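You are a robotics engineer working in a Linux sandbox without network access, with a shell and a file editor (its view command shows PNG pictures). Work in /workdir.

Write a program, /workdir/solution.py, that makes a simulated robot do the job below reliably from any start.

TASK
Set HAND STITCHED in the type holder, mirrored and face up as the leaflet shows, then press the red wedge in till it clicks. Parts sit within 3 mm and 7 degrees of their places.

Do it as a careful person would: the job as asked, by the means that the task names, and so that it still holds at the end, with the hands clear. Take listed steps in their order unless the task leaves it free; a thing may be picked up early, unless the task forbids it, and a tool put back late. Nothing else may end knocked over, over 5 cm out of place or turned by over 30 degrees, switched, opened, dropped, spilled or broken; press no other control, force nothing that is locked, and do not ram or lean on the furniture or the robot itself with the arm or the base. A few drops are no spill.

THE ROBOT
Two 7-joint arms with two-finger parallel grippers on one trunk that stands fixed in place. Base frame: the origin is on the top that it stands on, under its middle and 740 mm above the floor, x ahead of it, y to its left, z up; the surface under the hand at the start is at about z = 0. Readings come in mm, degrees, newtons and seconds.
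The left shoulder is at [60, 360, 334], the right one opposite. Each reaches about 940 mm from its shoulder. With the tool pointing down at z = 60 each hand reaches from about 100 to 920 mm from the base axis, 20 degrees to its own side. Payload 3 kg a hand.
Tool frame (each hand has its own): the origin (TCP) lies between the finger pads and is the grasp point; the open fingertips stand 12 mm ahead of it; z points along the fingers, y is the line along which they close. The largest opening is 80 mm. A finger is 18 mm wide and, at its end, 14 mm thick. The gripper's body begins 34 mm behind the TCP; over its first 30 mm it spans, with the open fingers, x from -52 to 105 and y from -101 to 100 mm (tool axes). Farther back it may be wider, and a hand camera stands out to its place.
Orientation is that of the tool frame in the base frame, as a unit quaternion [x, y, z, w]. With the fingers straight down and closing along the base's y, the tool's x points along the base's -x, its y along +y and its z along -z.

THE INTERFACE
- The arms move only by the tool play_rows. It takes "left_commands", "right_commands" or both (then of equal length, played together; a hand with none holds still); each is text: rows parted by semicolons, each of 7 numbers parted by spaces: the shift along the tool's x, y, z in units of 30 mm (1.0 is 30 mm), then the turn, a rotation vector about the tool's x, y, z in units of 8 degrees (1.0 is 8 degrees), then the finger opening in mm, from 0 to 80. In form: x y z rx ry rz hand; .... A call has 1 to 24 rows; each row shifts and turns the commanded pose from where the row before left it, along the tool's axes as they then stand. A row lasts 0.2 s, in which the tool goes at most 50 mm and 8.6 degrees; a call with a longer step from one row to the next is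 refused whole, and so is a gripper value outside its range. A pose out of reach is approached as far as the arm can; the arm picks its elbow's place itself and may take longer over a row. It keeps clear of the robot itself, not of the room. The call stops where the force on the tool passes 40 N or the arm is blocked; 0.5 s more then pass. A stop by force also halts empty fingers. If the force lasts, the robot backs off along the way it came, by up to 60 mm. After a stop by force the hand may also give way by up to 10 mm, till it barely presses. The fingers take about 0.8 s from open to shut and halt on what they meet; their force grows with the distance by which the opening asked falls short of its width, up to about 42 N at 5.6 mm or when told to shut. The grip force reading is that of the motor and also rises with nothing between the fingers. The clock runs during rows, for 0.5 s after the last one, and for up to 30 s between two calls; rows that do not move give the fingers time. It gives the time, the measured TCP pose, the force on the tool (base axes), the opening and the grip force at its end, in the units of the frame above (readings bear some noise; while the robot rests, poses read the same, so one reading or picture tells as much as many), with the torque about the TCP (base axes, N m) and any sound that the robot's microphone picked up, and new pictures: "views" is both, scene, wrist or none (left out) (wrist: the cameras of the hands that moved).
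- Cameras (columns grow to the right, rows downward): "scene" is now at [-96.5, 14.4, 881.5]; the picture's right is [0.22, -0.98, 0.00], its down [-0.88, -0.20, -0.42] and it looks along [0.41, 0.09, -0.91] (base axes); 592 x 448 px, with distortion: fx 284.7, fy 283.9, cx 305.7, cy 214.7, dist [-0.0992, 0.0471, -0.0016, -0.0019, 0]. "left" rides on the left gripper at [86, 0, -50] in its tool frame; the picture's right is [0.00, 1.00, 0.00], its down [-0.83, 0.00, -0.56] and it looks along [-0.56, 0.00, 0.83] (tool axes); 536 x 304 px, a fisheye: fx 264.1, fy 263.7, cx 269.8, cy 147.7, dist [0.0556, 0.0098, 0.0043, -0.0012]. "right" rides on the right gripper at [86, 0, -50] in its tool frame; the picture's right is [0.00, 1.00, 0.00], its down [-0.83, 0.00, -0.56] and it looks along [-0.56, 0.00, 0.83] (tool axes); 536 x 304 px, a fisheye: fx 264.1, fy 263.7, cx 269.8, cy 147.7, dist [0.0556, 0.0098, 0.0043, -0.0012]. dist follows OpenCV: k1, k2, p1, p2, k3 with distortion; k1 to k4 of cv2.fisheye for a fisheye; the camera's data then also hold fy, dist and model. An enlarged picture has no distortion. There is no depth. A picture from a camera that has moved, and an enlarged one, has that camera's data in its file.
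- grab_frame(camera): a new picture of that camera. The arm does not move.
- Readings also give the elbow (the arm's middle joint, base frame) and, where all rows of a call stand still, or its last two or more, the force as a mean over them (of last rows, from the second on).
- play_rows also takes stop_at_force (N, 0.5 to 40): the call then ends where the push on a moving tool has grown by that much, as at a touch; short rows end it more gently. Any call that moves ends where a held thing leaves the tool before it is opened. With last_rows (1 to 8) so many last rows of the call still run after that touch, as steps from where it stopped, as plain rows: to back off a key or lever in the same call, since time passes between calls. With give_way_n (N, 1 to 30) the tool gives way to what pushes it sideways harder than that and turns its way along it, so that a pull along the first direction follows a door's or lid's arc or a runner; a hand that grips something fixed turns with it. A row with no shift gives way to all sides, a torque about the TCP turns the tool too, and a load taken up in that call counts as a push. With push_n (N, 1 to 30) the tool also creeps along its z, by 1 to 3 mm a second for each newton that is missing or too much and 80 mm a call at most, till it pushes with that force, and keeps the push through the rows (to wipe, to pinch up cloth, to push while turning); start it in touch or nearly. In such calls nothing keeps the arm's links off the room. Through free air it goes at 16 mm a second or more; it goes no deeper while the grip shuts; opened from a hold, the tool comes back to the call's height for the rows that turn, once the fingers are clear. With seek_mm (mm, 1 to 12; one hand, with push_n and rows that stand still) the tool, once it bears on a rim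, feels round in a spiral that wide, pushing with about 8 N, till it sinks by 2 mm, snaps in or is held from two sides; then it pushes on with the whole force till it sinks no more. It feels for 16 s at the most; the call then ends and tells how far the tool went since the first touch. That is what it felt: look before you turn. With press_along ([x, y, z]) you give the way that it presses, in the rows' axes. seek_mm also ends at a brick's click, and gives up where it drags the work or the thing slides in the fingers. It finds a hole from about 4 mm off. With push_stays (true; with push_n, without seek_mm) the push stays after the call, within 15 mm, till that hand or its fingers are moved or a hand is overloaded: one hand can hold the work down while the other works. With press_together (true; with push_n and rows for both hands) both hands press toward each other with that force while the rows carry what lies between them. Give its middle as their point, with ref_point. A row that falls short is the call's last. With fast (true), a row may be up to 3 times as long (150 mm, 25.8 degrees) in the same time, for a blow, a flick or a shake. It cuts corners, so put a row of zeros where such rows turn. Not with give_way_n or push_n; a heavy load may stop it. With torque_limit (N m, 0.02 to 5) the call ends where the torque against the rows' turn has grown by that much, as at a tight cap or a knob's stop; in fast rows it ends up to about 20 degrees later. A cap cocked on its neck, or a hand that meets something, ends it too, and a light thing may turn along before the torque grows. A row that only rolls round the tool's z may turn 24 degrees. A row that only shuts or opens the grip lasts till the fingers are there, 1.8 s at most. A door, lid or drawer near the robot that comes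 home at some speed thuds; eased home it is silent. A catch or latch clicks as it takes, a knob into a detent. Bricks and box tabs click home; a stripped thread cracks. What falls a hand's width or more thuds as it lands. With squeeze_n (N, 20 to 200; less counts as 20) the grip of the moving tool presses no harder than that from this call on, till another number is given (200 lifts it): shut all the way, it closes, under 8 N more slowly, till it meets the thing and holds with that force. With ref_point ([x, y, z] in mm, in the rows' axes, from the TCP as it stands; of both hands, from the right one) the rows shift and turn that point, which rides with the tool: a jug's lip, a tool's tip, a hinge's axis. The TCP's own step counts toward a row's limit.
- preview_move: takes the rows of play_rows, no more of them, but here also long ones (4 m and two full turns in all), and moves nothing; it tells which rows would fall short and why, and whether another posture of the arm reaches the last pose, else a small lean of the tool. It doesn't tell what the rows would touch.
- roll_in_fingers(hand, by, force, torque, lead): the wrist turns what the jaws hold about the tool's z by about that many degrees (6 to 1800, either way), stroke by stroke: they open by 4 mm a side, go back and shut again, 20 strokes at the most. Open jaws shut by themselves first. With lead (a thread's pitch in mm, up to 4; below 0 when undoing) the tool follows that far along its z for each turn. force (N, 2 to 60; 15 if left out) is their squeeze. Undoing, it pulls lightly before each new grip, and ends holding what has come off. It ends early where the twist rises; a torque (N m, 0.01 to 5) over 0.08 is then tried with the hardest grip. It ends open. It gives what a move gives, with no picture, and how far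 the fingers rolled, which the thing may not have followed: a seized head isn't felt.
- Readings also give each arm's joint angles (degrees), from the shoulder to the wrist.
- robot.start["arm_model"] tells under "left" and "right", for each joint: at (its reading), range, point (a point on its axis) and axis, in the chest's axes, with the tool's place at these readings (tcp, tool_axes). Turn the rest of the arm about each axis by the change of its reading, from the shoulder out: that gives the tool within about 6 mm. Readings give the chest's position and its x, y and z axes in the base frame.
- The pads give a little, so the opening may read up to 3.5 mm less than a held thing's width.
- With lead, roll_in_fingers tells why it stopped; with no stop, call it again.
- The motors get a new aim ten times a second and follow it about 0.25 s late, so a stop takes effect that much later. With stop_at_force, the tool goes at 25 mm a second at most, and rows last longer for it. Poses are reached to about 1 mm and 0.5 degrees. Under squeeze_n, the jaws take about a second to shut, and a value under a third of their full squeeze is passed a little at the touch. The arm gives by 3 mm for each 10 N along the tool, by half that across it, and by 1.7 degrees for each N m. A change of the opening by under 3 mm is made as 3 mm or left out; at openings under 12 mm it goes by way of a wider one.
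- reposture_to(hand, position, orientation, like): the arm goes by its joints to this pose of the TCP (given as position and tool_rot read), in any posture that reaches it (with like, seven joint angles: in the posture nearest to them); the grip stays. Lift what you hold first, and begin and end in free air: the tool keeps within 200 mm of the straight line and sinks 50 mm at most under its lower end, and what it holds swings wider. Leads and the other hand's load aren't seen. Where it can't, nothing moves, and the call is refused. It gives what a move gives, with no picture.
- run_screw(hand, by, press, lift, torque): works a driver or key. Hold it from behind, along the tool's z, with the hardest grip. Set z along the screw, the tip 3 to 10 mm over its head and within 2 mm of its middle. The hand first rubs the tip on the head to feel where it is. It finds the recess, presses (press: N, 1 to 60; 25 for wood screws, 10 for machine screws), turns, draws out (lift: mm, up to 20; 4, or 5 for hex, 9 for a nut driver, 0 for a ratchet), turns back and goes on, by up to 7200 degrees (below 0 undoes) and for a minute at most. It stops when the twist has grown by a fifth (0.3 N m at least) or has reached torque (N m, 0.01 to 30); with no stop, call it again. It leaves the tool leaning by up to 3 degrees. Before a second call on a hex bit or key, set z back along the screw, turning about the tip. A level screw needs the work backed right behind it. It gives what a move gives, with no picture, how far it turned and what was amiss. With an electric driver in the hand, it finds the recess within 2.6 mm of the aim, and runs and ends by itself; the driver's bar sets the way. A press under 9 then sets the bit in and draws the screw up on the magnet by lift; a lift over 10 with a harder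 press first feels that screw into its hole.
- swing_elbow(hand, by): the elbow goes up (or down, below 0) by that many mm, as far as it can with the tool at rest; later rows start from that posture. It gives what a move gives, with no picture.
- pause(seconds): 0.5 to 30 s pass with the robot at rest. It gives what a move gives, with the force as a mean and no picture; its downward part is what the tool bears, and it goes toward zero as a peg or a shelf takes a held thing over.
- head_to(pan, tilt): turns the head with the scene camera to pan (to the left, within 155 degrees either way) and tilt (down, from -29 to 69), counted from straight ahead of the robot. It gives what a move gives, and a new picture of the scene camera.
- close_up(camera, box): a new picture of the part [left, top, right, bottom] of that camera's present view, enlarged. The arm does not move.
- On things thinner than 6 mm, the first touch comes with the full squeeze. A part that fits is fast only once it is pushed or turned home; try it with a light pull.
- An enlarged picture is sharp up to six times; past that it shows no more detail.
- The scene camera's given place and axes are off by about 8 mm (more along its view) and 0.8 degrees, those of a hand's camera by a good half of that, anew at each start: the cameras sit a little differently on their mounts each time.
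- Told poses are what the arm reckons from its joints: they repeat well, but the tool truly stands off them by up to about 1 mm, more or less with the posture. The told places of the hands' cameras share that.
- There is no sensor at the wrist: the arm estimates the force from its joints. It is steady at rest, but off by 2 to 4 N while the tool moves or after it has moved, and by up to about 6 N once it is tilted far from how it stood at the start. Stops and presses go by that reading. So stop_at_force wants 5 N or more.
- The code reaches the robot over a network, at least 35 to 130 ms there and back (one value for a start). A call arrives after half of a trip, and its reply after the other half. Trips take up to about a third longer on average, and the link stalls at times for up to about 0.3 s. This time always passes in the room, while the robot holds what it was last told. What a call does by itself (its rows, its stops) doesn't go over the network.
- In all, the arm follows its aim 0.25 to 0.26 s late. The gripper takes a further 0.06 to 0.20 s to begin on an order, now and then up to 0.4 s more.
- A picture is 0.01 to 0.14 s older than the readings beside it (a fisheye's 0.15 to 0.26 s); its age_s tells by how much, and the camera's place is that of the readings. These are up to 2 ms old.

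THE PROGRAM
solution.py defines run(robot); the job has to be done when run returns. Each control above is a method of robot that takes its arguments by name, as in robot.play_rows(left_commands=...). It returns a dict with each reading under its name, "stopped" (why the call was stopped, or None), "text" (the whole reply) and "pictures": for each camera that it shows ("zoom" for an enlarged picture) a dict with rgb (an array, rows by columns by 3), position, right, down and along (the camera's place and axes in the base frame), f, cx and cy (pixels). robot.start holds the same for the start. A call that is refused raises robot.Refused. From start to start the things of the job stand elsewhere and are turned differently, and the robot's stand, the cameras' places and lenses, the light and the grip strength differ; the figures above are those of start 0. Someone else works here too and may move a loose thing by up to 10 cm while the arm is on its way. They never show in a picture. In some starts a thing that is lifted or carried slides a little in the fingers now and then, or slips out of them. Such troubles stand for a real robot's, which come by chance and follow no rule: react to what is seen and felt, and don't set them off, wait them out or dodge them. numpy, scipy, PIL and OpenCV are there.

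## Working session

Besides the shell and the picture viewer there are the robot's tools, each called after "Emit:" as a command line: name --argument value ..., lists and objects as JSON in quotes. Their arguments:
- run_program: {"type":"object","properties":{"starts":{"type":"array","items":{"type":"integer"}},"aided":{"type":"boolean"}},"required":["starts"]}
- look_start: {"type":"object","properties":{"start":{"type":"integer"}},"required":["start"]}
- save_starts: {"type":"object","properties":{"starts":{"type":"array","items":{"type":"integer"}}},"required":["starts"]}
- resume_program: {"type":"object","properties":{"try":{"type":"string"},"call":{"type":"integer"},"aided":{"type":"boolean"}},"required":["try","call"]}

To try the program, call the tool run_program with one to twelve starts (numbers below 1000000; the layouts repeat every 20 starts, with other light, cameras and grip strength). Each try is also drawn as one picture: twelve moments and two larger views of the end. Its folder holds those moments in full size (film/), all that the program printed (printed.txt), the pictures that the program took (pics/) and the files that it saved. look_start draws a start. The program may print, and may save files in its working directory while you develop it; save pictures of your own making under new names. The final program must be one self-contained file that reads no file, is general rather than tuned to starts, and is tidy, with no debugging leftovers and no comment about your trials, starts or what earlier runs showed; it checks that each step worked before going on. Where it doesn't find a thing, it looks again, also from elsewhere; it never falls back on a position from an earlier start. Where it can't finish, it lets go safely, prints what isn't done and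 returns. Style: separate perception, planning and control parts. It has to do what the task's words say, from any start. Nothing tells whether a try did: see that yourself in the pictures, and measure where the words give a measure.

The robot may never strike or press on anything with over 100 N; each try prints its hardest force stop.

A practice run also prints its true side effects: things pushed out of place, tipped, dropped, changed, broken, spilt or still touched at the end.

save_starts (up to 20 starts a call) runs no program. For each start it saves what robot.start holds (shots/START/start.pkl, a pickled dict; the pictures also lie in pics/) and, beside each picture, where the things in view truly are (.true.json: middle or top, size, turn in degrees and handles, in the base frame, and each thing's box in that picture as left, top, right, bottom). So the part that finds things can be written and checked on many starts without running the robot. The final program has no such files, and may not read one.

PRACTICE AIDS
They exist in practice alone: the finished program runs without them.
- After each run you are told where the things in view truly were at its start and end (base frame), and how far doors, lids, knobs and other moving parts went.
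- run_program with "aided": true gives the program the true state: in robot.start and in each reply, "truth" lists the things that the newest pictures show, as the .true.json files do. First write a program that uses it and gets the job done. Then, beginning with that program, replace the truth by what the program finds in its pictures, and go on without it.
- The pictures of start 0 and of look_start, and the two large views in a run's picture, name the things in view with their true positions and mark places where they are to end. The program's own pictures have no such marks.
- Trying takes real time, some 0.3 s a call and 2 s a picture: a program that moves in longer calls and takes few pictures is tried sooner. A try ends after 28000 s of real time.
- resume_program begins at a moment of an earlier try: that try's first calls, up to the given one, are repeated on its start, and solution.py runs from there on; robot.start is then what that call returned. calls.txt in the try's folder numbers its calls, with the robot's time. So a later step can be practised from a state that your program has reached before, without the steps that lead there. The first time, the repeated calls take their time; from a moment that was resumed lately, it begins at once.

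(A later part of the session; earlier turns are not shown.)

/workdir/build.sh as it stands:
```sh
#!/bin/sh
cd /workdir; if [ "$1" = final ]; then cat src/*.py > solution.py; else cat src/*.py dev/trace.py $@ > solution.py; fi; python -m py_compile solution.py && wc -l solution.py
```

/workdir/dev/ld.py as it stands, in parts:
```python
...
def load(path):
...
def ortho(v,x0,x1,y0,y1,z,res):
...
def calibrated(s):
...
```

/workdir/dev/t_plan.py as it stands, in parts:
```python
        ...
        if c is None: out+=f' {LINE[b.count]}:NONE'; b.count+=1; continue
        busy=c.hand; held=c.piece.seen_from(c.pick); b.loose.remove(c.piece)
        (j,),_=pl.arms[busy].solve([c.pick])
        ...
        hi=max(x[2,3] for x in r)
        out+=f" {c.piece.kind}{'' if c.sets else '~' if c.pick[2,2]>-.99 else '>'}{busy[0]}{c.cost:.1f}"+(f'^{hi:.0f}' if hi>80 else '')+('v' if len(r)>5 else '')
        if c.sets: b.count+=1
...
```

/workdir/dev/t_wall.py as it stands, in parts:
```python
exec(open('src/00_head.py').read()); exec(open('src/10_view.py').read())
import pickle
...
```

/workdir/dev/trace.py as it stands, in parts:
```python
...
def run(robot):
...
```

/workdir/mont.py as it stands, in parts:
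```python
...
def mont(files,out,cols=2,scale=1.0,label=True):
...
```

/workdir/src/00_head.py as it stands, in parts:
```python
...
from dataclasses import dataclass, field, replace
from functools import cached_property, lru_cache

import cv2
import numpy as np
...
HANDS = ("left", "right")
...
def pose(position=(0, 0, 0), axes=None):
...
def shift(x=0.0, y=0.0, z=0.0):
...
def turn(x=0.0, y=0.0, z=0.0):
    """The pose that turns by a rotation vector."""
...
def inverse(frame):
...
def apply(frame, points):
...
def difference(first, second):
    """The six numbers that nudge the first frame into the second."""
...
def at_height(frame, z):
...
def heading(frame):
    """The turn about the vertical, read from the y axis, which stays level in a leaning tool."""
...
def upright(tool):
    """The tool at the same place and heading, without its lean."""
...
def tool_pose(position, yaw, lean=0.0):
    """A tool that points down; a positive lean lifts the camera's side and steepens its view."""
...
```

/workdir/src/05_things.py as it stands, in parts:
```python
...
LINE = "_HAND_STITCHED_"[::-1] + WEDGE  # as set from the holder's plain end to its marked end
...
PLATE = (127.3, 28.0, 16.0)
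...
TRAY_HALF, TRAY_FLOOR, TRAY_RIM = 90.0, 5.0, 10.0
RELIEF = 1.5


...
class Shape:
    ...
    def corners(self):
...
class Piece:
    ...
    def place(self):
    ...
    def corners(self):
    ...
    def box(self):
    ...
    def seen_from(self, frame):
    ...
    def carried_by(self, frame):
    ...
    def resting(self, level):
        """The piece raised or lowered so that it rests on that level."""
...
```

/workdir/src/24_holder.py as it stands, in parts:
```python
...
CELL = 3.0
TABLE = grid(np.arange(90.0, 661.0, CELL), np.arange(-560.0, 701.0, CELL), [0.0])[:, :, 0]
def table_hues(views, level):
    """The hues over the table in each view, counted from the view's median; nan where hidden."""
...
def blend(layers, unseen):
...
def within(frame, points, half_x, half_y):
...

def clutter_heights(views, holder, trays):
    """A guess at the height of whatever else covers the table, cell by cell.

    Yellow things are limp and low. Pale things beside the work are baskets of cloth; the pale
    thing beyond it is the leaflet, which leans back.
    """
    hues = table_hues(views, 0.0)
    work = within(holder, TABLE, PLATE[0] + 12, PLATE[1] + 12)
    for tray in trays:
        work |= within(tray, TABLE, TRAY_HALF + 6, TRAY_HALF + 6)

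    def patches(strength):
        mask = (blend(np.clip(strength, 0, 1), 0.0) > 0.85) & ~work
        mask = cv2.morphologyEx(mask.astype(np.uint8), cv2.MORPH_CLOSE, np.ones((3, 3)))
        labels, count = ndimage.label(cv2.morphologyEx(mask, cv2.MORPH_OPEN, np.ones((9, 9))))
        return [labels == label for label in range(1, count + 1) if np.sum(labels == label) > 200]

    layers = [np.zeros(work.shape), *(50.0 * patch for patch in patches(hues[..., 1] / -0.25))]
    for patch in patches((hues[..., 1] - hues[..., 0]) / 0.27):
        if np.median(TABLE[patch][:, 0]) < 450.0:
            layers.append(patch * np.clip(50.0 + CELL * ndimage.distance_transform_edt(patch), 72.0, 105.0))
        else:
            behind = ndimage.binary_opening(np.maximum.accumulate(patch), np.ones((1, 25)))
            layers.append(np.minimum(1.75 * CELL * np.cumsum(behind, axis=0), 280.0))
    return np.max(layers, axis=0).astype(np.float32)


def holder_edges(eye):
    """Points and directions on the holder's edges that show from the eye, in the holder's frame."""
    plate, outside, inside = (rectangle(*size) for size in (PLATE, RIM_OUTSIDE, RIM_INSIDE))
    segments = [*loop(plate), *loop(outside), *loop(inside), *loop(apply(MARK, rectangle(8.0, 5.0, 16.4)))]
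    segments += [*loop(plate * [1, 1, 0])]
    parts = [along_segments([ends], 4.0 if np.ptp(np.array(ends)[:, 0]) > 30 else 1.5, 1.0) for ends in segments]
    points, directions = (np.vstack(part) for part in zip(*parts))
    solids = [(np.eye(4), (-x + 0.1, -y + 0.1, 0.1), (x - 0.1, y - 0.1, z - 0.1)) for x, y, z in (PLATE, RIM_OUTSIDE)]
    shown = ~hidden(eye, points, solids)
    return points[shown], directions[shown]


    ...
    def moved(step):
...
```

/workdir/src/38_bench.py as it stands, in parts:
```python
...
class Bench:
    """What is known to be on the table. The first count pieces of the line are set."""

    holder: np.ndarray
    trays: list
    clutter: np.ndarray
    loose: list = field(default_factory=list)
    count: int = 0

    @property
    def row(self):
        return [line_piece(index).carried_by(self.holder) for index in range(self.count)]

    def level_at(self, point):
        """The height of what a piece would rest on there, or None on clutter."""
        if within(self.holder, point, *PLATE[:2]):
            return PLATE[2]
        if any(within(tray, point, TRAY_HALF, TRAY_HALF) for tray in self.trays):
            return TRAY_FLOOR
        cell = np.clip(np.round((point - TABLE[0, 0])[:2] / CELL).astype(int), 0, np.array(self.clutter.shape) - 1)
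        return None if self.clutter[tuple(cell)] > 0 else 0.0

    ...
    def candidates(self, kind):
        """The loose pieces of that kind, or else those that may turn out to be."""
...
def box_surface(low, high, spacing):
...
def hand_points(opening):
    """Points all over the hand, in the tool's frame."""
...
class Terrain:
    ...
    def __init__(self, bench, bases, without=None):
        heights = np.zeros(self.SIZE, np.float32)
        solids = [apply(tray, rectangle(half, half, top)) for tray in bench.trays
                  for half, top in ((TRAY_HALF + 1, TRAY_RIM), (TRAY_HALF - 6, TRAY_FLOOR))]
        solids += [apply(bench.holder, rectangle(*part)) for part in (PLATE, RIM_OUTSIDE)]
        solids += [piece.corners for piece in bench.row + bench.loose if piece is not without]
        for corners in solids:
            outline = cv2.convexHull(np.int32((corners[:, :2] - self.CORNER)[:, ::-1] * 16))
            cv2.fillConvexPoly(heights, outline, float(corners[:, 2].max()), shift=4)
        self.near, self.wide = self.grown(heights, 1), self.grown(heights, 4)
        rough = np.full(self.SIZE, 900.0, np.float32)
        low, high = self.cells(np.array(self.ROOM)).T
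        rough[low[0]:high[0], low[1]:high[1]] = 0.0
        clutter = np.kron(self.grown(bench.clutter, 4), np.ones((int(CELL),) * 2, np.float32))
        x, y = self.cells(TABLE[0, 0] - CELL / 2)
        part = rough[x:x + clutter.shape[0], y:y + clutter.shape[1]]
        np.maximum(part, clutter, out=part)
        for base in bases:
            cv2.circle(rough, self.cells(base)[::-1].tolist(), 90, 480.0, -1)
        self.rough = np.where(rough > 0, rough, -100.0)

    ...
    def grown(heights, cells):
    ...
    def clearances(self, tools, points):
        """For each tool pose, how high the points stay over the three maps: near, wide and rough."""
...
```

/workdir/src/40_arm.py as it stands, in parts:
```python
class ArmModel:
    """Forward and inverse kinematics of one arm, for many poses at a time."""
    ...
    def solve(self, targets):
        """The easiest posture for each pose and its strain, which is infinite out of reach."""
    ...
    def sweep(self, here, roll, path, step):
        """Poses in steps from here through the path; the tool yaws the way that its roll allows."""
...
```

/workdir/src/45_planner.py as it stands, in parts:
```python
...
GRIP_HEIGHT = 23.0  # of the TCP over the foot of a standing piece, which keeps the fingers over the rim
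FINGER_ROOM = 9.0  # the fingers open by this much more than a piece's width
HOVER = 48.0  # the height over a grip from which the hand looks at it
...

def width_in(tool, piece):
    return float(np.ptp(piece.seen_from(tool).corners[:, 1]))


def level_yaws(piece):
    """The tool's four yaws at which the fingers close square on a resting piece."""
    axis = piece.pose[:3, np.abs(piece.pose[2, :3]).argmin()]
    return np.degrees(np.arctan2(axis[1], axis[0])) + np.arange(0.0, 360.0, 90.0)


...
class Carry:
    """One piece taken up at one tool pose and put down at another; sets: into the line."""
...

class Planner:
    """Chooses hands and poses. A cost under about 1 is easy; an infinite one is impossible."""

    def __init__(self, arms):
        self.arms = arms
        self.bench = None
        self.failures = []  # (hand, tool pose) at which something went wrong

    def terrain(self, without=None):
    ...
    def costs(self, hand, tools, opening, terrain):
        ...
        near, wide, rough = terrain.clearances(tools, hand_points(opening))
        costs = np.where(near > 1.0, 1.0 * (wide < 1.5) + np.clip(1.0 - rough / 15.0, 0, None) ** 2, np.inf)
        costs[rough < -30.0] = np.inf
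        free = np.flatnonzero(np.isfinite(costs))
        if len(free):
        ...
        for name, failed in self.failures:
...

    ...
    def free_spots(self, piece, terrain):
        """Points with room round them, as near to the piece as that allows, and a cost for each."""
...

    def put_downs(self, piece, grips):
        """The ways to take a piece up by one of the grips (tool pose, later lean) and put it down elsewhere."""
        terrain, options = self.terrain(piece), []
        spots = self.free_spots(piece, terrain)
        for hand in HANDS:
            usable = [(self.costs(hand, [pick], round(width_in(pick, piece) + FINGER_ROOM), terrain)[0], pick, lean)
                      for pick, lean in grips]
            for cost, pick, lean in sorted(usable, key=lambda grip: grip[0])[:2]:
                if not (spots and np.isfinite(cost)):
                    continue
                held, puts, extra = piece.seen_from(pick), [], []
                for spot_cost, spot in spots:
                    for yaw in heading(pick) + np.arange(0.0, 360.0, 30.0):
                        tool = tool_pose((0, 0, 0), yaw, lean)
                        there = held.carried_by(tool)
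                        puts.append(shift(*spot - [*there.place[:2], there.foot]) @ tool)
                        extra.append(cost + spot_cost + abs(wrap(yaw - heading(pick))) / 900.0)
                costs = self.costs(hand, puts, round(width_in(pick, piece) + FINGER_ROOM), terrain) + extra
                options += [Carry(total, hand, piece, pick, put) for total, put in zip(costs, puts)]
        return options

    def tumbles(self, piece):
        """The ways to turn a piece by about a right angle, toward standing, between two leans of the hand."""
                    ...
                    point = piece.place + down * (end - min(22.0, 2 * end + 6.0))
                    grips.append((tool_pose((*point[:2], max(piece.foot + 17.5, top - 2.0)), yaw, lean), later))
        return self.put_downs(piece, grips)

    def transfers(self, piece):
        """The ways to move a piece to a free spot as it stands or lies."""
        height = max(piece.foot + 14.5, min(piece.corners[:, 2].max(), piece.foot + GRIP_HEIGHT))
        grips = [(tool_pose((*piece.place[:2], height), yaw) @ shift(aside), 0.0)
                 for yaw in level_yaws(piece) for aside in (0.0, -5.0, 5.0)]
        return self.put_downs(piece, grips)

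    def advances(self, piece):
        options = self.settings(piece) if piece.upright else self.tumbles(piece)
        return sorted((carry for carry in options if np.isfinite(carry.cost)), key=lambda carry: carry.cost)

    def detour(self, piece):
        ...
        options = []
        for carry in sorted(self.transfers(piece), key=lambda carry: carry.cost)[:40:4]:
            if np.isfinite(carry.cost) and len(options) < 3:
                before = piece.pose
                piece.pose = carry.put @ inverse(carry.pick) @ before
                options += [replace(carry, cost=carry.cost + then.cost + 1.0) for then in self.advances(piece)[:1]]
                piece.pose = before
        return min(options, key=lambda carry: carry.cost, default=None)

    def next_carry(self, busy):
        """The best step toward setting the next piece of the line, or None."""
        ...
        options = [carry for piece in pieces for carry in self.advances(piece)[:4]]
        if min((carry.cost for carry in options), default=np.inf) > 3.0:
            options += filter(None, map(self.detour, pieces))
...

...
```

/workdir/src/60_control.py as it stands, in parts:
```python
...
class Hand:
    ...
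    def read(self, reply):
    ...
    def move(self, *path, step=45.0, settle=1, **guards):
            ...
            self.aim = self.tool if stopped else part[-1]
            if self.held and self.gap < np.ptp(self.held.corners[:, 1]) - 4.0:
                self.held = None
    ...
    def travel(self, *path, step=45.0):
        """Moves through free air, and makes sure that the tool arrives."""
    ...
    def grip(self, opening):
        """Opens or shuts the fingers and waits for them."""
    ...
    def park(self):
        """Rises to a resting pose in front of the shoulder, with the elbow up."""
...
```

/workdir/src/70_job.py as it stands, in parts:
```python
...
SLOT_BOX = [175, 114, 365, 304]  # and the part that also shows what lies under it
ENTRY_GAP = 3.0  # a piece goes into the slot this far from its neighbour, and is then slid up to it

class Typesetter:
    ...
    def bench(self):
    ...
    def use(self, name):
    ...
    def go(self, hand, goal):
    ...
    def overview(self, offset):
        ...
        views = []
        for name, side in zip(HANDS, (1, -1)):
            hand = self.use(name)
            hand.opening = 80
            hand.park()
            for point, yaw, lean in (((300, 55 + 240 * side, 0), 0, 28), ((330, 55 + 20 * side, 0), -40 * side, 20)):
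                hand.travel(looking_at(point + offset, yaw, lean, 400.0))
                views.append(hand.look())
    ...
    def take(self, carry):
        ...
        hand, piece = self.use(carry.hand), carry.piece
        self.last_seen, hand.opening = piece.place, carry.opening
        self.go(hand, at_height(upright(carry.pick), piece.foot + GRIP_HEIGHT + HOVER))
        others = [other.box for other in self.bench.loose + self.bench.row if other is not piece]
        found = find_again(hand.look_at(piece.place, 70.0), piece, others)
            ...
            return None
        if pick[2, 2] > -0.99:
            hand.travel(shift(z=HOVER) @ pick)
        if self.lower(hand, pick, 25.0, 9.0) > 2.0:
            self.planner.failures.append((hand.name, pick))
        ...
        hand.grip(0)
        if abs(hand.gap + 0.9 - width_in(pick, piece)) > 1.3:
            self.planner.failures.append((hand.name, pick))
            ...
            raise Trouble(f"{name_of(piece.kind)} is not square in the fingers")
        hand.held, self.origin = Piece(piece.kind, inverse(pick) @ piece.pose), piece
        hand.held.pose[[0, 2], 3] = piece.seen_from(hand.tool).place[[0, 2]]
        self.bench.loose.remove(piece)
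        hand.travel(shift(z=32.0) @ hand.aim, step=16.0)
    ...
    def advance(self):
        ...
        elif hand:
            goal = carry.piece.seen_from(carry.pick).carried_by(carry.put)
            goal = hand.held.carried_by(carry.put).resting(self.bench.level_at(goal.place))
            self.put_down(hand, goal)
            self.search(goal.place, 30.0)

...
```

View /workdir/runs/015_start0/film.png

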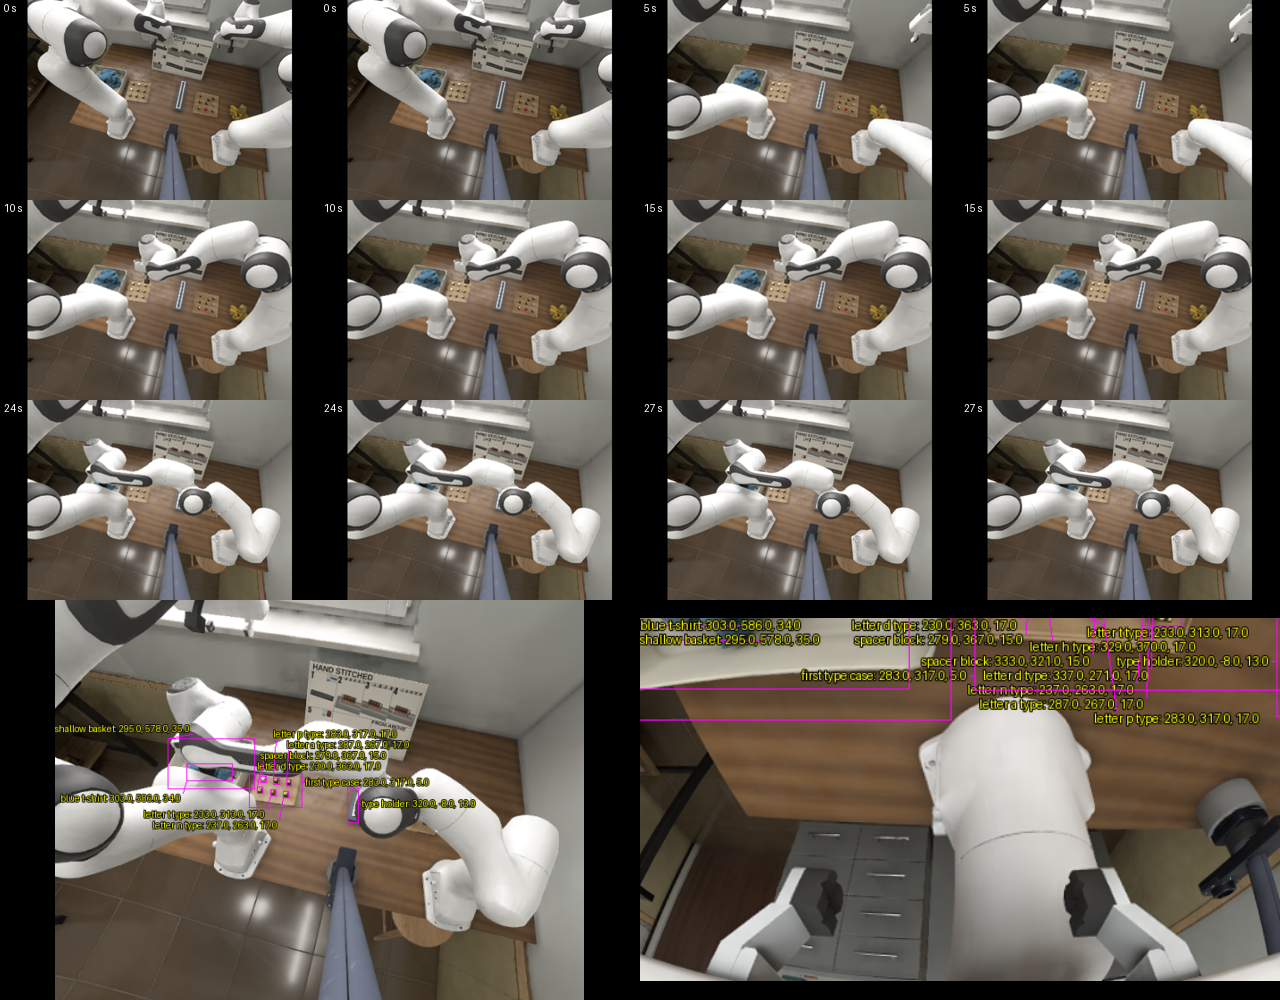

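```bash
cd /workdir
python - <<'E'
exec(open('dev/ld.py').read())
for yaw,y,x in ((90,300,252.5),(90,360,262.5),(-90,360,260),(0,300,260),(0,360,270),(180,300,205),(180,360,212.5),(60,360,245),(120,300,200),(120,330,235),(120,360,250)):
    p=apply(tool_pose((x,y,28),yaw),hand_points(25)); print(yaw,y,np.linalg.norm(p[:,:2]-[60,360],axis=1).min().round(),end=' | ')
st=pickle.load(open('shots/0/start.pkl','rb')); m=ArmModel(st,'right')
print(); print([(r,m.solve([tool_pose((60+r*.3,-360+r*.954,z),90)])[1].round(1)[0]) for z in (28,76) for r in (760,780,790,800,810,820)])
ims=[]
for s in (20,21):
    L,T=calibrated(s); W=[v for tg,h,v in L if tg in('wide','mid')]; y0=468+100*(s-20)
    for v in W:
        i=ortho(v,120,480,y0-90,y0+90,0,1.0); cv2.line(i,(90,0),(90,40),(0,255,0)); ims.append(i)
mont(ims,'m0.png',8,1.0)
E
```

```text
90 300 92.0 | 90 360 98.0 | -90 360 96.0 | 0 300 95.0 | 0 360 98.0 | 180 300 89.0 | 180 360 96.0 | 60 360 81.0 | 120 300 75.0 | 120 330 86.0 | 120 360 86.0 | 
[(760, np.float64(0.3)), (780, np.float64(0.6)), (790, np.float64(1.0)), (800, np.float64(6.0)), (810, np.float64(inf)), (820, np.float64(inf)), (760, np.float64(0.2)), (780, np.float64(0.4)), (790, np.float64(0.7)), (800, np.float64(1.7)), (810, np.float64(inf)), (820, np.float64(inf))]
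```

View /workdir/m0.png

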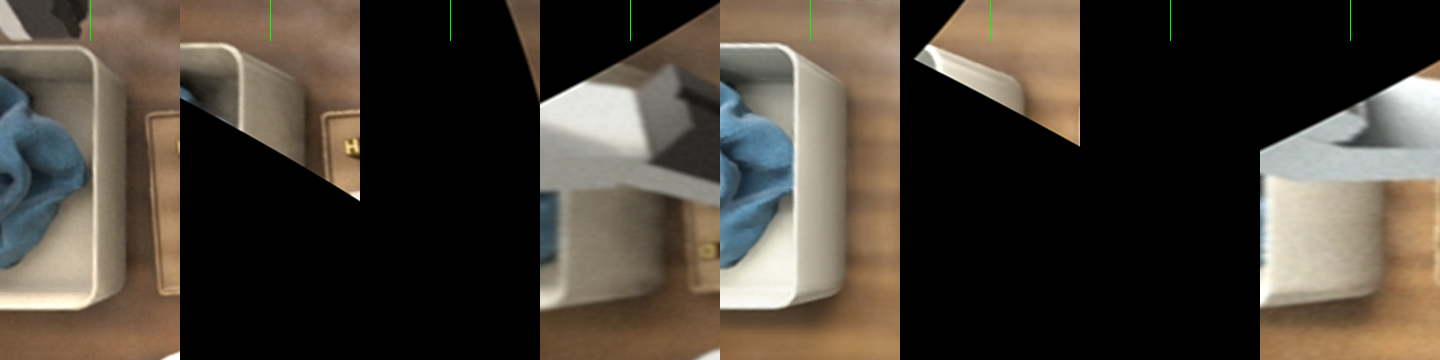

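```bash
cd /workdir && python - <<'E'
p='src/24_holder.py'; s=open(p).read()
a=s.index("def clutter_heights"); b=s.index("def holder_edges(eye):")
s=s[:a]+'''def clutter_heights(views, holder, trays):
    """A guess at the height of whatever else covers the table, cell by cell.

    Yellow things are limp and low. Pale things beside the work are baskets of cloth; the pale
    thing beyond it is the leaflet, which leans back.
    """
    work = within(holder, TABLE, PLATE[0] + 12, PLATE[1] + 12)
    for tray in trays:
        work |= within(tray, TABLE, TRAY_HALF + 6, TRAY_HALF + 6)

    def patches(strength):
        mask = (blend(np.clip(strength, 0, 1), 0.0) > 0.85) & ~work
        mask = cv2.morphologyEx(mask.astype(np.uint8), cv2.MORPH_CLOSE, np.ones((3, 3)))
        labels, count = ndimage.label(cv2.morphologyEx(mask, cv2.MORPH_OPEN, np.ones((9, 9))))
        return [labels == label for label in range(1, count + 1) if np.sum(labels == label) > 200]

    low, high = table_hues(views, 0.0), table_hues(views, BASKET_RIM)
    layers = [np.zeros(work.shape), *(50.0 * patch for patch in patches(low[..., 1] / -0.25))]
    for patch in patches((high[..., 1] - high[..., 0]) / 0.25 * (TABLE[..., 0] < 440.0)):
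        if np.median(TABLE[patch][:, 0]) < 400.0:
            inward = CELL * ndimage.distance_transform_edt(patch)
            layers.append(patch * (BASKET_RIM + np.clip(0.5 * inward - 15.0, 0.0, 35.0)))
    for patch in patches((low[..., 1] - low[..., 0]) / 0.27):
        if np.median(TABLE[patch][:, 0]) >= 450.0:
            behind = ndimage.binary_opening(np.maximum.accumulate(patch), np.ones((1, 25)))
            layers.append(np.minimum(LEAFLET_SLOPE * CELL * np.cumsum(behind, axis=0), 280.0))
    return np.max(layers, axis=0).astype(np.float32)


'''+s[b:]
open(p,'w').write(s)
p='src/05_things.py'; s=open(p).read()
s=s.replace("RELIEF = 1.5\n","BASKET_RIM, LEAFLET_SLOPE = 70.0, 1.75\nRELIEF = 1.5  # how far a letter stands out of its type\n")
open(p,'w').write(s)
p='src/38_bench.py'; s=open(p).read()
s=s.replace("self.grown(bench.clutter, 4)","self.grown(bench.clutter, 2)").replace(".tolist(), 90, 480.0, -1)",".tolist(), 97, 480.0, -1)")
open(p,'w').write(s)
p='src/45_planner.py'; s=open(p).read()
s=s.replace('''        costs = np.where(near > 1.0, 1.0 * (wide < 1.5) + np.clip(1.0 - rough / 15.0, 0, None) ** 2, np.inf)
        costs[rough < -30.0] = np.inf
''','''        costs = np.where((near > 1.0) & (rough > -3.0), (wide < 1.5) + np.exp((3.0 - rough.clip(-3.0)) / 3.0), np.inf)
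''')
s=s.replace('''def level_yaws(piece):''','''def in_fingers(tool, piece):
    """The piece in the tool's frame, once the pads have squared and centred it."""
    held = piece.seen_from(tool)
    axis = held.pose[:3, np.abs(held.pose[1, :3]).argmax()]
    spin = Rotation.align_vectors([[0.0, np.sign(axis[1]), 0.0]], [axis])[0].as_matrix()
    pads = shift(z=PAD_DEPTH)
    held = held.carried_by(pads @ pose(axes=spin) @ inverse(pads))
    return held.moved(shift(y=-held.place[1]))


def opening_for(tool, piece):
    return round(width_in(in_fingers(tool, piece)) + FINGER_ROOM)


def level_yaws(piece):''')
s=s.replace('''def width_in(tool, piece):
    return float(np.ptp(piece.seen_from(tool).corners[:, 1]))
''','''def width_in(held):
    return float(np.ptp(held.corners[:, 1]))
''')
s=s.replace('''
    @property
    def opening(self):
        return round(width_in(self.pick, self.piece) + FINGER_ROOM)
''','''
    @property
    def outcome(self):
        return in_fingers(self.pick, self.piece).carried_by(self.put)
''')
s=s.replace("FINGER_ROOM = 9.0","PAD_DEPTH = 7.0  # how far ahead of the TCP the pads hold it\nFINGER_ROOM = 9.0")
a=s.index("    def put_downs"); b=s.index("    def tumbles")
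s=s[:a]+'''    def put_downs(self, piece, grips):
        """The ways to take a piece up and put it down elsewhere; a grip is (cost, tool pose, later lean)."""
        terrain, options = self.terrain(piece), []
        spots = self.free_spots(piece, terrain)
        for hand in HANDS:
            usable = []
            for opening in {opening_for(pick, piece) for _, pick, _ in grips}:
                alike = [grip for grip in grips if opening_for(grip[1], piece) == opening]
                costs = self.costs(hand, [pick for _, pick, _ in alike], opening, terrain)
                usable += [(cost + grip[0], *grip[1:], opening) for cost, grip in zip(costs, alike) if cost < np.inf]
            for cost, pick, lean, opening in sorted(usable, key=lambda grip: grip[0])[:2] if spots else ():
                held, puts, extra = in_fingers(pick, piece), [], []
                for yaw in range(-180, 180, 30):
                    tool = tool_pose((0, 0, 0), heading(pick) + yaw, lean)
                    there = held.carried_by(tool)
                    puts += [shift(*spot - [*there.place[:2], there.foot]) @ tool for _, spot in spots]
                    extra += [cost + spot_cost + abs(yaw) / 900.0 for spot_cost, _ in spots]
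                costs = self.costs(hand, puts, opening, terrain) + extra
                options += [Carry(total, hand, piece, pick, put) for total, put in zip(costs, puts)]
        return options

'''+s[b:]
s=s.replace("grips.append((tool_pose((*point[:2], max(piece.foot + 17.5, top - 2.0)), yaw, lean), later))","grips.append((0.0, tool_pose((*point[:2], max(piece.foot + 17.5, top - 2.0)), yaw, lean), later))")
a=s.index("    def transfers"); b=s.index("    def advances")
s=s[:a]+'''    def transfers(self, piece):
        """The ways to move a piece to a free spot as it stands or lies; in a tight spot the hand is tilted."""
        pads = (*piece.place[:2], piece.foot + np.clip(np.ptp(piece.corners[:, 2]) - PAD_DEPTH, 7.5, 16.0))
        grips = []
        for yaw, lean, roll, aside in product(level_yaws(piece), (0, 25), range(-18, 19, 6), (0, -5, 5)):
            tool = tool_pose(pads, yaw, lean) @ turn(x=roll) @ shift(aside, 0, -PAD_DEPTH)
            grips.append((lean / 40 + (roll / 15) ** 2 + abs(aside) / 10, tool, lean))
        return self.put_downs(piece, grips)

'''+s[b:]
s=s.replace("piece.pose = carry.put @ inverse(carry.pick) @ before","piece.pose = carry.outcome.pose")
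open(p,'w').write(s)
p='src/00_head.py'; s=open(p).read()
s=s.replace("from functools import cached_property, lru_cache\n","from functools import cached_property, lru_cache\nfrom itertools import product\n")
open(p,'w').write(s)
p='src/70_job.py'; s=open(p).read()
s=s.replace('''        self.last_seen, hand.opening = piece.place, carry.opening
        self.go(hand, at_height(upright(carry.pick), piece.foot + GRIP_HEIGHT + HOVER))
''','''        self.last_seen, hand.opening = piece.place, opening_for(carry.pick, piece)
        grazing = carry.pick[2, 0] < -0.1
        self.go(hand, shift(z=HOVER) @ upright(carry.pick) if grazing else carry.pick @ shift(z=HOVER / carry.pick[2, 2]))
''')
s=s.replace('''        if pick[2, 2] > -0.99:
            hand.travel(shift(z=HOVER) @ pick)
''','''        if grazing:
            hand.travel(shift(z=HOVER) @ pick)
''')
s=s.replace("width_in(pick, piece)) > 1.3","width_in(in_fingers(pick, piece))) > 1.3")
s=s.replace('''        hand.held, self.origin = Piece(piece.kind, inverse(pick) @ piece.pose), piece
        hand.held.pose[[0, 2], 3] = piece.seen_from(hand.tool).place[[0, 2]]
''','''        hand.held, self.origin = in_fingers(hand.tool, piece), piece
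''')
s=s.replace('''            goal = carry.piece.seen_from(carry.pick).carried_by(carry.put)
            goal = hand.held.carried_by(carry.put).resting(self.bench.level_at(goal.place))
''','''            goal = hand.held.carried_by(carry.put)
            goal = goal.resting(self.bench.level_at(goal.place))
''')
s=s.replace('''        for name, side in zip(HANDS, (1, -1)):
            hand = self.use(name)
            hand.opening = 80
            hand.park()
            for point, yaw, lean in (((300, 55 + 240 * side, 0), 0, 28), ((330, 55 + 20 * side, 0), -40 * side, 20)):
''','''        for name in HANDS:
            hand = self.use(name)
            hand.opening = 80
            hand.park()
            for point, yaw, lean in OVERVIEWS[name]:
''')
s=s.replace("ENTRY_GAP = 3.0",'''OVERVIEWS = {  # the point that a wide picture is aimed at, and the tool's yaw and lean for it
    "left": (((320, 500, 0), 0, 28), ((300, 295, 0), 0, 28), ((330, 75, 0), -40, 20)),
    "right": (((300, -185, 0), 0, 28), ((330, 35, 0), 40, 20)),
}
ENTRY_GAP = 3.0''')
open(p,'w').write(s)
p='src/60_control.py'; s=open(p).read()
s=s.replace("np.ptp(self.held.corners[:, 1]) - 4.0","width_in(self.held) - 4.0")
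open(p,'w').write(s)
p='dev/t_plan.py'; s=open(p).read()
s=s.replace("held=c.piece.seen_from(c.pick)","held=in_fingers(c.pick,c.piece)").replace("""'~' if c.pick[2,2]>-.99 else '>'}""","""'>' if c.pick[2,2]<-.999 else '(%.0f,%.0f)'%tuple(np.degrees(np.arcsin(c.pick[2,:2])))}""")
open(p,'w').write(s)
E
python dev/mk_bench.py >/dev/null; python dev/t_why.py | head -20 | cut -c1-60;  python dev/t_plan.py
```

```text
20 D [230. 363.] -84 base 170.0 basket 49.0 holder [321.  -8
21 D [233. 434.] -89 base 188.0 basket 59.0 holder [309.  94
22 D [243. 345.] -97 base 184.0 basket 67.0 holder [279.  79
23 D [255. 378.] -88 base 196.0 basket 43.0 holder [315.  94
24 D [246. 403.] -85 base 191.0 basket 48.0 holder [300. 115
25 D [260. 409.] -89 base 206.0 basket 42.0 holder [261. 124
26 D [241. 362.] -83 base 181.0 basket 50.0 holder [255.  28
27 D [265. 368.] -93 base 205.0 basket 47.0 holder [312. 130
28 D [240. 346.] -88 base 181.0 basket 63.0 holder [297. -23
29 D [237. 332.] -85 base 179.0 basket 80.0 holder [336.  64
30 D [244. 360.] -89 base 184.0 basket 49.0 holder [309.  40
31 D [254. 370.] -93 base 194.0 basket 45.0 holder [294.  97
32 D [247. 350.] -86 base 187.0 basket 68.0 holder [321. -11
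33 D [238. 361.] -87 base 178.0 basket 48.0 holder [312.  76
34 D [272. 367.] -97 base 212.0 basket 51.0 holder [300.  43
35 D [257. 411.] -88 base 203.0 basket 46.0 holder [333. 145
36 D [261. 470.] -95 base 229.0 basket 47.0 holder [249. 175
37 D [228. 359.] -85 base 168.0 basket 53.0 holder [291. 106
38 D [250. 239.] -100 base 225.0 basket 89.0 holder [345. -8
39 D [236. 256.] -81 base 204.0 basket 72.0 holder [261. -62
20 r r r |  _l0.7 Dr0.8 El0.7 Hl0.6 Cl0.6 Tl0.6 Il0.5 T(-0,-12)r3.0 Tr0.6 Sl0.5 _r1.3 D(-0,-18)r5.1^90 Dr0.4 Nr0.4 Ar0.4 Hr1.4 _>r2.0 _r0.4 #l0.4 4s
21 r r r |  _l0.4 Dr0.5 El0.6 Hl0.7 Cl0.8 Tl2.0 Ir0.7 T(-0,-6)r2.4 Tr0.4 Sr1.5 _(-0,-6)r2.4 _r0.3 D(-0,-18)r5.0^90 Dr0.4 N>r2.0 Nr0.4 Ar0.6 H(25,5)r4.4 Hr0.3 _(25,5)r4.0 _r0.3 #(45,0)l0.9 #r1.4 8s
22 r r r |  _r0.4 Dr0.4 El0.8 Hr0.5 Cl1.0 Tl1.1 Il1.2 T>r2.3 Tr0.5 Sl1.5 _r0.5 D(-0,18)r3.8^300 Dr0.5 Nr0.5 Ar0.5 H(-0,-6)l2.8^90 Hr0.9 _l2.6 #l2.8 5s
23 r r r |  _r1.5 Dr0.4 E>l2.3 Er0.7 Hr2.1 Cl1.7 Tl2.5 I>l2.3 Ir0.8 T(-0,6)r2.7^300 Tr0.3 Sl1.1 _l0.9 D(25,-11)r5.6^300 Dr0.4 Nr0.3 Ar0.3 H(-0,-6)l2.3^300 Hl0.6 _>r2.1 _r0.4 #l0.5 8s
24 r r r |  _l0.5 Dr0.6 El0.8 Hl0.8 Cl1.1 Tl1.2 Ir0.9 T(-0,-12)r2.8 Tr0.3 Sr2.3 _>r2.2 _r0.3 D(-0,-18)r5.1^90 Dr0.3 N>r1.9 Nr0.3 Ar0.7 H(-0,-18)r4.2^90 Hr0.3 _(25,5)r4.0 _r0.3 #>l5.0 #>l2.3 #r0.5 10s
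25 r r r |  _>r2.2 _r0.3 Dr0.3 Er1.6 H>l2.1 Hr0.3 Cr1.6 Tr1.7 Ir0.9 T(-0,6)r2.1^300 Tr0.3 Sl2.5 _l1.9 Dr2.1v N>r1.9 Nr0.3 Ar0.4 H(25,-5)l3.9 Hr0.3 _(25,5)r4.0 _r0.4 #(-30,0)l1.3 #l0.6 10s
26 r r r |  _r1.2 Dr0.3 El1.2 Hl1.1 Cl2.0 Tl0.9 Il0.9 T(-0,-12)r3.0 Tr0.5^90 Sl0.9 _l0.8 D(-0,-18)r5.0^90 Dr0.8^90 Nr0.9 Ar1.1 Hr2.5 _>r2.7 _l1.1^90 #l0.5 4s
27 r r r |  _r1.2 Dr0.4 El0.8 Hl1.0^90 Cl1.0 Tr0.5 Ir1.6 Tl1.7 Sl2.0 _l2.5 Dr1.3 Nr0.3 Ar0.5 Hr1.6 _>r2.1 _r0.4 #>l2.2 #r0.6 4s
28 r r r |  _l0.5 Dr1.4 El0.7 Hl0.5 Cl0.6 Tl0.6 Il0.4 T>r2.4 Tr0.8 Sl0.6 _r1.4 D(-0,-12)r3.9 Dr0.5 Nr0.5 Ar0.5 Hr1.3 _>r2.0 _r0.4 #(-30,0)l1.1^90 #r0.4 5s
29 r r r |  _r0.4 Dr0.3 El0.5 Hl0.6 Cl0.6 Tl0.6 Il0.6 T>r2.1 Tr0.4 Sl0.7 _l0.8 D(-0,-12)r3.4 Dr0.5 Nr0.4 Ar0.5 Hr0.6 _r0.7 #(-30,0)l0.9 #l0.9 4s
30 r r r |  _r1.2 Dr0.4 El0.5 Hl0.6 Cl0.6 Tl0.6 Il0.7 T(-0,-12)r2.9 Tr0.5 Sl0.8 _l1.9 D(-0,-18)r5.2^90 Dr0.6 Nr0.5 Ar0.6 Hr1.6 _>r2.2 _r0.6 #l1.4 4s
31 r r r |  _l0.5 Dr0.5 El0.7 Hl0.8^90 Cl0.9 Tl1.1 Il1.2 T(-0,12)r2.9^300 Tr0.5 Sl1.8 _r1.3 D(25,-11)r5.2^300 Dr0.4 Nr0.6 Ar0.6 Hr1.5 _>r2.0 _r0.4 #>l2.2 #r0.6 6s
32 r r r |  _l1.0 Dr0.6 El0.8 Hl0.8 Cl0.6 Tl0.6 Il0.5 T(-0,-6)r2.4 Tr0.5 Sl0.5 _r1.3 D(-0,-12)r3.8 Dr0.5 Nr0.4 Ar0.4 Hr1.3 _>r2.0 _r0.4 #l0.3 5s
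33 r r r |  _l0.7 Dr0.7 El1.1 Hl0.8 Cl1.1 Tl1.2 Il0.9 T(-0,-12)r2.9 Tr0.4 Sl2.2 _r1.2 D(-0,-18)r5.1^90 Dr0.3 Nr0.3 Ar0.5 Hr1.3 _>r2.0 _r0.3 #l1.0 4s
34 r r r |  _r1.3 Dr0.3 El2.1 Hr1.4 Cl1.4 Tr0.4 Il0.9 Tl0.8 Sl0.7 _>r2.0 _r0.4 Dr1.2 Nr0.4 Ar0.4 Hl0.4 _l0.3 #l0.3 4s
35 r r r |  _l2.2 Dr0.5 Er2.2 Hl2.0 Cr1.5 Tr1.7 Ir0.9 T(-0,6)r2.2^300 Tr0.4 Sl1.6 _>r2.4 _r0.3 D(25,-5)r4.2v Dr0.4 N>r1.9 Nr0.3 Ar0.4 H(25,-5)l4.0^90 Hr0.3 _(25,5)r4.0 _r0.4 #(45,0)r1.3 #r0.5 9s
36 r r r |  _>l2.2 _r0.3 Dr0.5 Er1.5 H>l3.5 Hr1.9 Cr1.0 T>l2.1 Tr0.3 Ir0.7 T(-0,-12)r2.9 Tr0.3 Sr1.4 _(25,5)r3.6 _r0.3 D(25,0)r4.3 Dr0.4 N>r2.0 Nr0.3 Ar0.4 H(25,-5)l3.9 Hr0.3 _(25,5)r4.8 _r0.3 15s
37 r r r |  _r1.1 Dr0.3 E>l2.2 Er0.6 Hr1.3 Cr1.6 T>l2.3 Tr0.7 Ir1.5 T(-0,-12)r2.7 Tr0.3 Sl1.5 _l2.2 D(-0,-18)r5.0^90 Dr0.3 Nr0.3 Ar0.3 Hl0.6 _>r1.9 _r0.3 #l0.4 8s
38 r l r |  _r0.4 Dr0.3 E(25,-11)r10.3^300 Er0.8 Hr0.4 Cl0.3 Tl0.3 Il0.3 Tr0.7 Sl0.3 _l0.7 Dr1.2 Nr1.6 Ar2.0 H(-0,6)l2.4 Hl0.3 _l1.6 #>l3.9 #(-30,0)l1.9 #l0.8 6s
39 r l r |  _l0.8 Dr0.6 El0.6 Hr1.5 Cl0.4 Tr1.0 Il0.4 T>l2.0 Tl0.4 Sl0.4 _r2.5 Dr2.1 Nr2.3 Al2.6 H>l2.3 Hl0.4 _>r2.1 _l0.6 #(-30,0)l1.5 #l0.4 5s
```

```bash
cd /workdir && python - <<'E'
p='src/45_planner.py'; s=open(p).read()
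a=s.index("    def next_carry")
s=s[:a]+'''    def ways(self, pieces):
        options = [carry for piece in pieces for carry in self.advances(piece)[:4]]
        if min((carry.cost for carry in options), default=np.inf) > 3.0:
            options += filter(None, map(self.detour, pieces))
        return options

    def clearings(self, pieces):
        """The ways to move a neighbour off that hinders one of the pieces. Spare types are left alone."""
        options, loose = [], self.bench.loose
        for other in loose:
            near = [piece for piece in pieces if 0 < np.linalg.norm(piece.place - other.place) < 60.0]
            move = near and other.kind in LINE and min(self.transfers(other), key=cost_of, default=None)
            if move and np.isfinite(move.cost):
                self.bench.loose = [piece for piece in loose if piece is not other]
                options += [replace(move, cost=move.cost + then.cost + 1.0) for then in self.ways(near)]
                self.bench.loose = loose
        return options

    def next_carry(self, busy):
        """The best step toward setting the next piece of the line, or None."""
        pieces = self.bench.candidates(LINE[self.bench.count])
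        options = self.ways(pieces)
        if min(map(cost_of, options), default=np.inf) > 6.0:
            options += self.clearings(pieces)
        return min(options, key=lambda carry: carry.cost + 0.3 * (carry.hand != busy), default=None)

    def route(self, hand, start, roll, goal, opening, held=None):
        """Poses that lead to the goal over everything, as low as that can be done."""
        terrain, points = self.terrain(), hand_points(opening)
        if held:
            points = np.vstack([points, apply(held.pose, box_surface(*held.box[1:], 4.0))])
        _, wide, rough = terrain.clearances([start, goal], points)
        margins = min(6.0, wide.min()), min(10.0, rough.min())
        alike = np.linalg.norm(difference(start, goal)[3:]) < 40.0
        options = []
        for height in (0.0, 90.0, 120.0, 160.0, 220.0, 300.0):
            first, last = (at_height(end, max(end[2, 3], height)) for end in (start, goal))
            ways = [[] if alike else [upright(first), upright(last)]]
            for side in (0.5, 0.2, 0.8):
                y, z = (first + side * (last - first))[1:3, 3]
                near, far = (pose((320.0, y, z), end[:3, :3]) for end in (start, goal))
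                ways.append([near, upright(near), upright(far), far])
            for way in ways:
                path = [first, *way, last, goal]
                _, wide, rough = terrain.clearances(self.arms[hand].sweep(start, roll, path, 15.0) + [goal], points)
                lack = max(margins[0] - wide.min(), margins[1] - rough.min())
                if lack < 0.5:
                    return path
                options.append((lack + height / 100.0, path))
        return min(options, key=lambda option: option[0])[1]


'''
s=s.replace("key=lambda carry: carry.cost)[:40:4]","key=cost_of)[:40:4]").replace("if np.isfinite(carry.cost)), key=lambda carry: carry.cost)","if np.isfinite(carry.cost)), key=cost_of)").replace("min(options, key=lambda carry: carry.cost, default=None)","min(options, key=cost_of, default=None)")
s=s.replace("min((carry.cost for carry in options), default=np.inf) > 3.0","min(map(cost_of, options), default=np.inf) > 3.0")
s=s.replace('''class Planner:''','''def cost_of(carry):
    return carry.cost


class Planner:''')
open(p,'w').write(s)
E
python dev/t_plan.py 22 23 24 25 31 36 38; ./build.sh
```

```text
22 r r r |  _r0.4 Dr0.4 El0.8 Hr0.5 Cl1.0 Tl1.1 Il1.2 T>r2.3 Tr0.5 Sl1.5 _r0.5 D(-0,18)r3.8 Dr0.5 Nr0.5 Ar0.5 H(-0,-6)l2.8v Hr0.9 _l2.6 #l2.8 5s
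23 r r r |  _r1.5 Dr0.4 E>l2.3 Er0.7 Hr2.1 Cl1.7 Tl2.5 I>l2.3 Ir0.8 T(-0,6)r2.7 Tr0.3 Sl1.1 _l0.9 D(25,-11)r5.6v Dr0.4 Nr0.3 Ar0.3 H(-0,-6)l2.3 Hl0.6 _>r2.1 _r0.4 #l0.5 8s
24 r r r |  _l0.5 Dr0.6 El0.8 Hl0.8 Cl1.1 Tl1.2 Ir0.9 T(-0,-12)r2.8 Tr0.3 Sr2.3 _>r2.2 _r0.3 D(-0,-18)r5.1v Dr0.3 N>r1.9 Nr0.3 Ar0.7 H(-0,-18)r4.2 Hr0.3 _(25,5)r4.0 _r0.3 #>l5.0 #>l2.3 #r0.5 11s
25 r r r |  _>r2.2 _r0.3 Dr0.3 Er1.6 H>l2.1 Hr0.3 Cr1.6 Tr1.7 Ir0.9 T(-0,6)r2.1 Tr0.3 Sl2.5 _l1.9 Dr2.1v N>r1.9 Nr0.3 Ar0.4 H(25,-5)l3.9 Hr0.3 _(25,5)r4.0 _r0.4 #(-30,0)l1.3 #l0.6 11s
31 r r r |  _l0.5 Dr0.5 El0.7 Hl0.8v Cl0.9 Tl1.1 Il1.2 T(-0,12)r2.9 Tr0.5 Sl1.8 _r1.3 D(25,-11)r5.2v Dr0.4 Nr0.6 Ar0.6 Hr1.5 _>r2.0 _r0.4 #>l2.2 #r0.6 6s
36 r r r |  _>l2.2 _r0.3 Dr0.5 Er1.5 H>l3.5 Hr1.9 Cr1.0 T>l2.1 Tr0.3 Ir0.7 T(-0,-12)r2.9 Tr0.3 Sr1.4 _(25,5)r3.6 _r0.3 D(25,0)r4.3 Dr0.4 N>r2.0 Nr0.3 Ar0.4 H(25,-5)l3.9 Hr0.3 _(25,5)r4.8 _r0.3 15s
38 r l r |  _r0.4 Dr0.3 H(-0,-18)l4.8 El0.7 Hl0.3 Cl0.3 Tl0.3 Il0.3 Tr0.7 Sl0.3 _l0.7 Dr1.2 Nr1.6 Ar2.0 Hr2.5 _l1.6 #>l3.9 #(-30,0)l1.9 #l0.8 6s
1772 solution.py
```

Emit:
run_program --starts '[14]' --aided true

```text
start 14: the program ran to its end; ended at 240 s after 162 calls; force stops 0; side effects: type h13 is still touched; pressed on wally- with the arm or base; picture: runs/016_start14/film.png
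truly, at the start (base frame, mm): type holder middle [300.0, 44.0, 13.0], turned -44.0 degrees; spacer block middle [295.0, -255.0, 15.0], turned -87.0 degrees; letter d type middle [272.0, 367.0, 17.0], turned -97.0 degrees; letter e type middle [345.0, -255.0, 17.0], turned -90.0 degrees; letter c type middle [348.0, -225.0, 17.0], turned 32.0 degrees; letter t type middle [295.0, -155.0, 17.0], turned -95.0 degrees; letter i type middle [345.0, -155.0, 17.0], turned -96.0 degrees; letter t type middle [265.0, 318.0, 17.0], turned -99.0 degrees; letter s type middle [245.0, -155.0, 17.0], turned -88.0 degrees; spacer block middle [322.0, 360.0, 15.0], turned -93.0 degrees; letter d type middle [357.0, 253.0, 17.0], turned -95.0 degrees; letter n type middle [258.0, 268.0, 17.0], turned 84.0 degrees; letter a type middle [307.0, 261.0, 17.0], turned -93.0 degrees; letter h type middle [371.0, 352.0, 17.0], turned -93.0 degrees; spacer block middle [364.0, 303.0, 15.0], turned -10.0 degrees; type leaflet middle [583.0, 129.0, 133.0], turned -95.0 degrees
truly, at the end (base frame, mm): type holder middle [300.0, 44.0, 13.0], turned -44.0 degrees; spacer block middle [295.0, -255.0, 15.0], turned -87.0 degrees; letter d type middle [272.0, 367.0, 17.0], turned -97.0 degrees; letter e type middle [244.0, 97.0, 28.0], turned -44.0 degrees; letter h type middle [263.0, -251.0, 17.0], turned 5.0 degrees; letter c type middle [348.0, -225.0, 17.0], turned 32.0 degrees; letter t type middle [295.0, -155.0, 17.0], turned -95.0 degrees; letter i type middle [345.0, -155.0, 17.0], turned -96.0 degrees; letter t type middle [265.0, 318.0, 17.0], turned -99.0 degrees; letter s type middle [245.0, -155.0, 17.0], turned -88.0 degrees; spacer block middle [322.0, 360.0, 15.0],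 turned -93.0 degrees; letter d type middle [234.0, 107.0, 28.0], turned -44.0 degrees; letter n type middle [258.0, 268.0, 17.0], turned 84.0 degrees; letter a type middle [307.0, 261.0, 17.0], turned -93.0 degrees; letter h type middle [373.0, 320.0, 227.0], turned 73.0 degrees; spacer block middle [364.0, 303.0, 15.0], turned -10.0 degrees
Not done: the left arm falls short.
```

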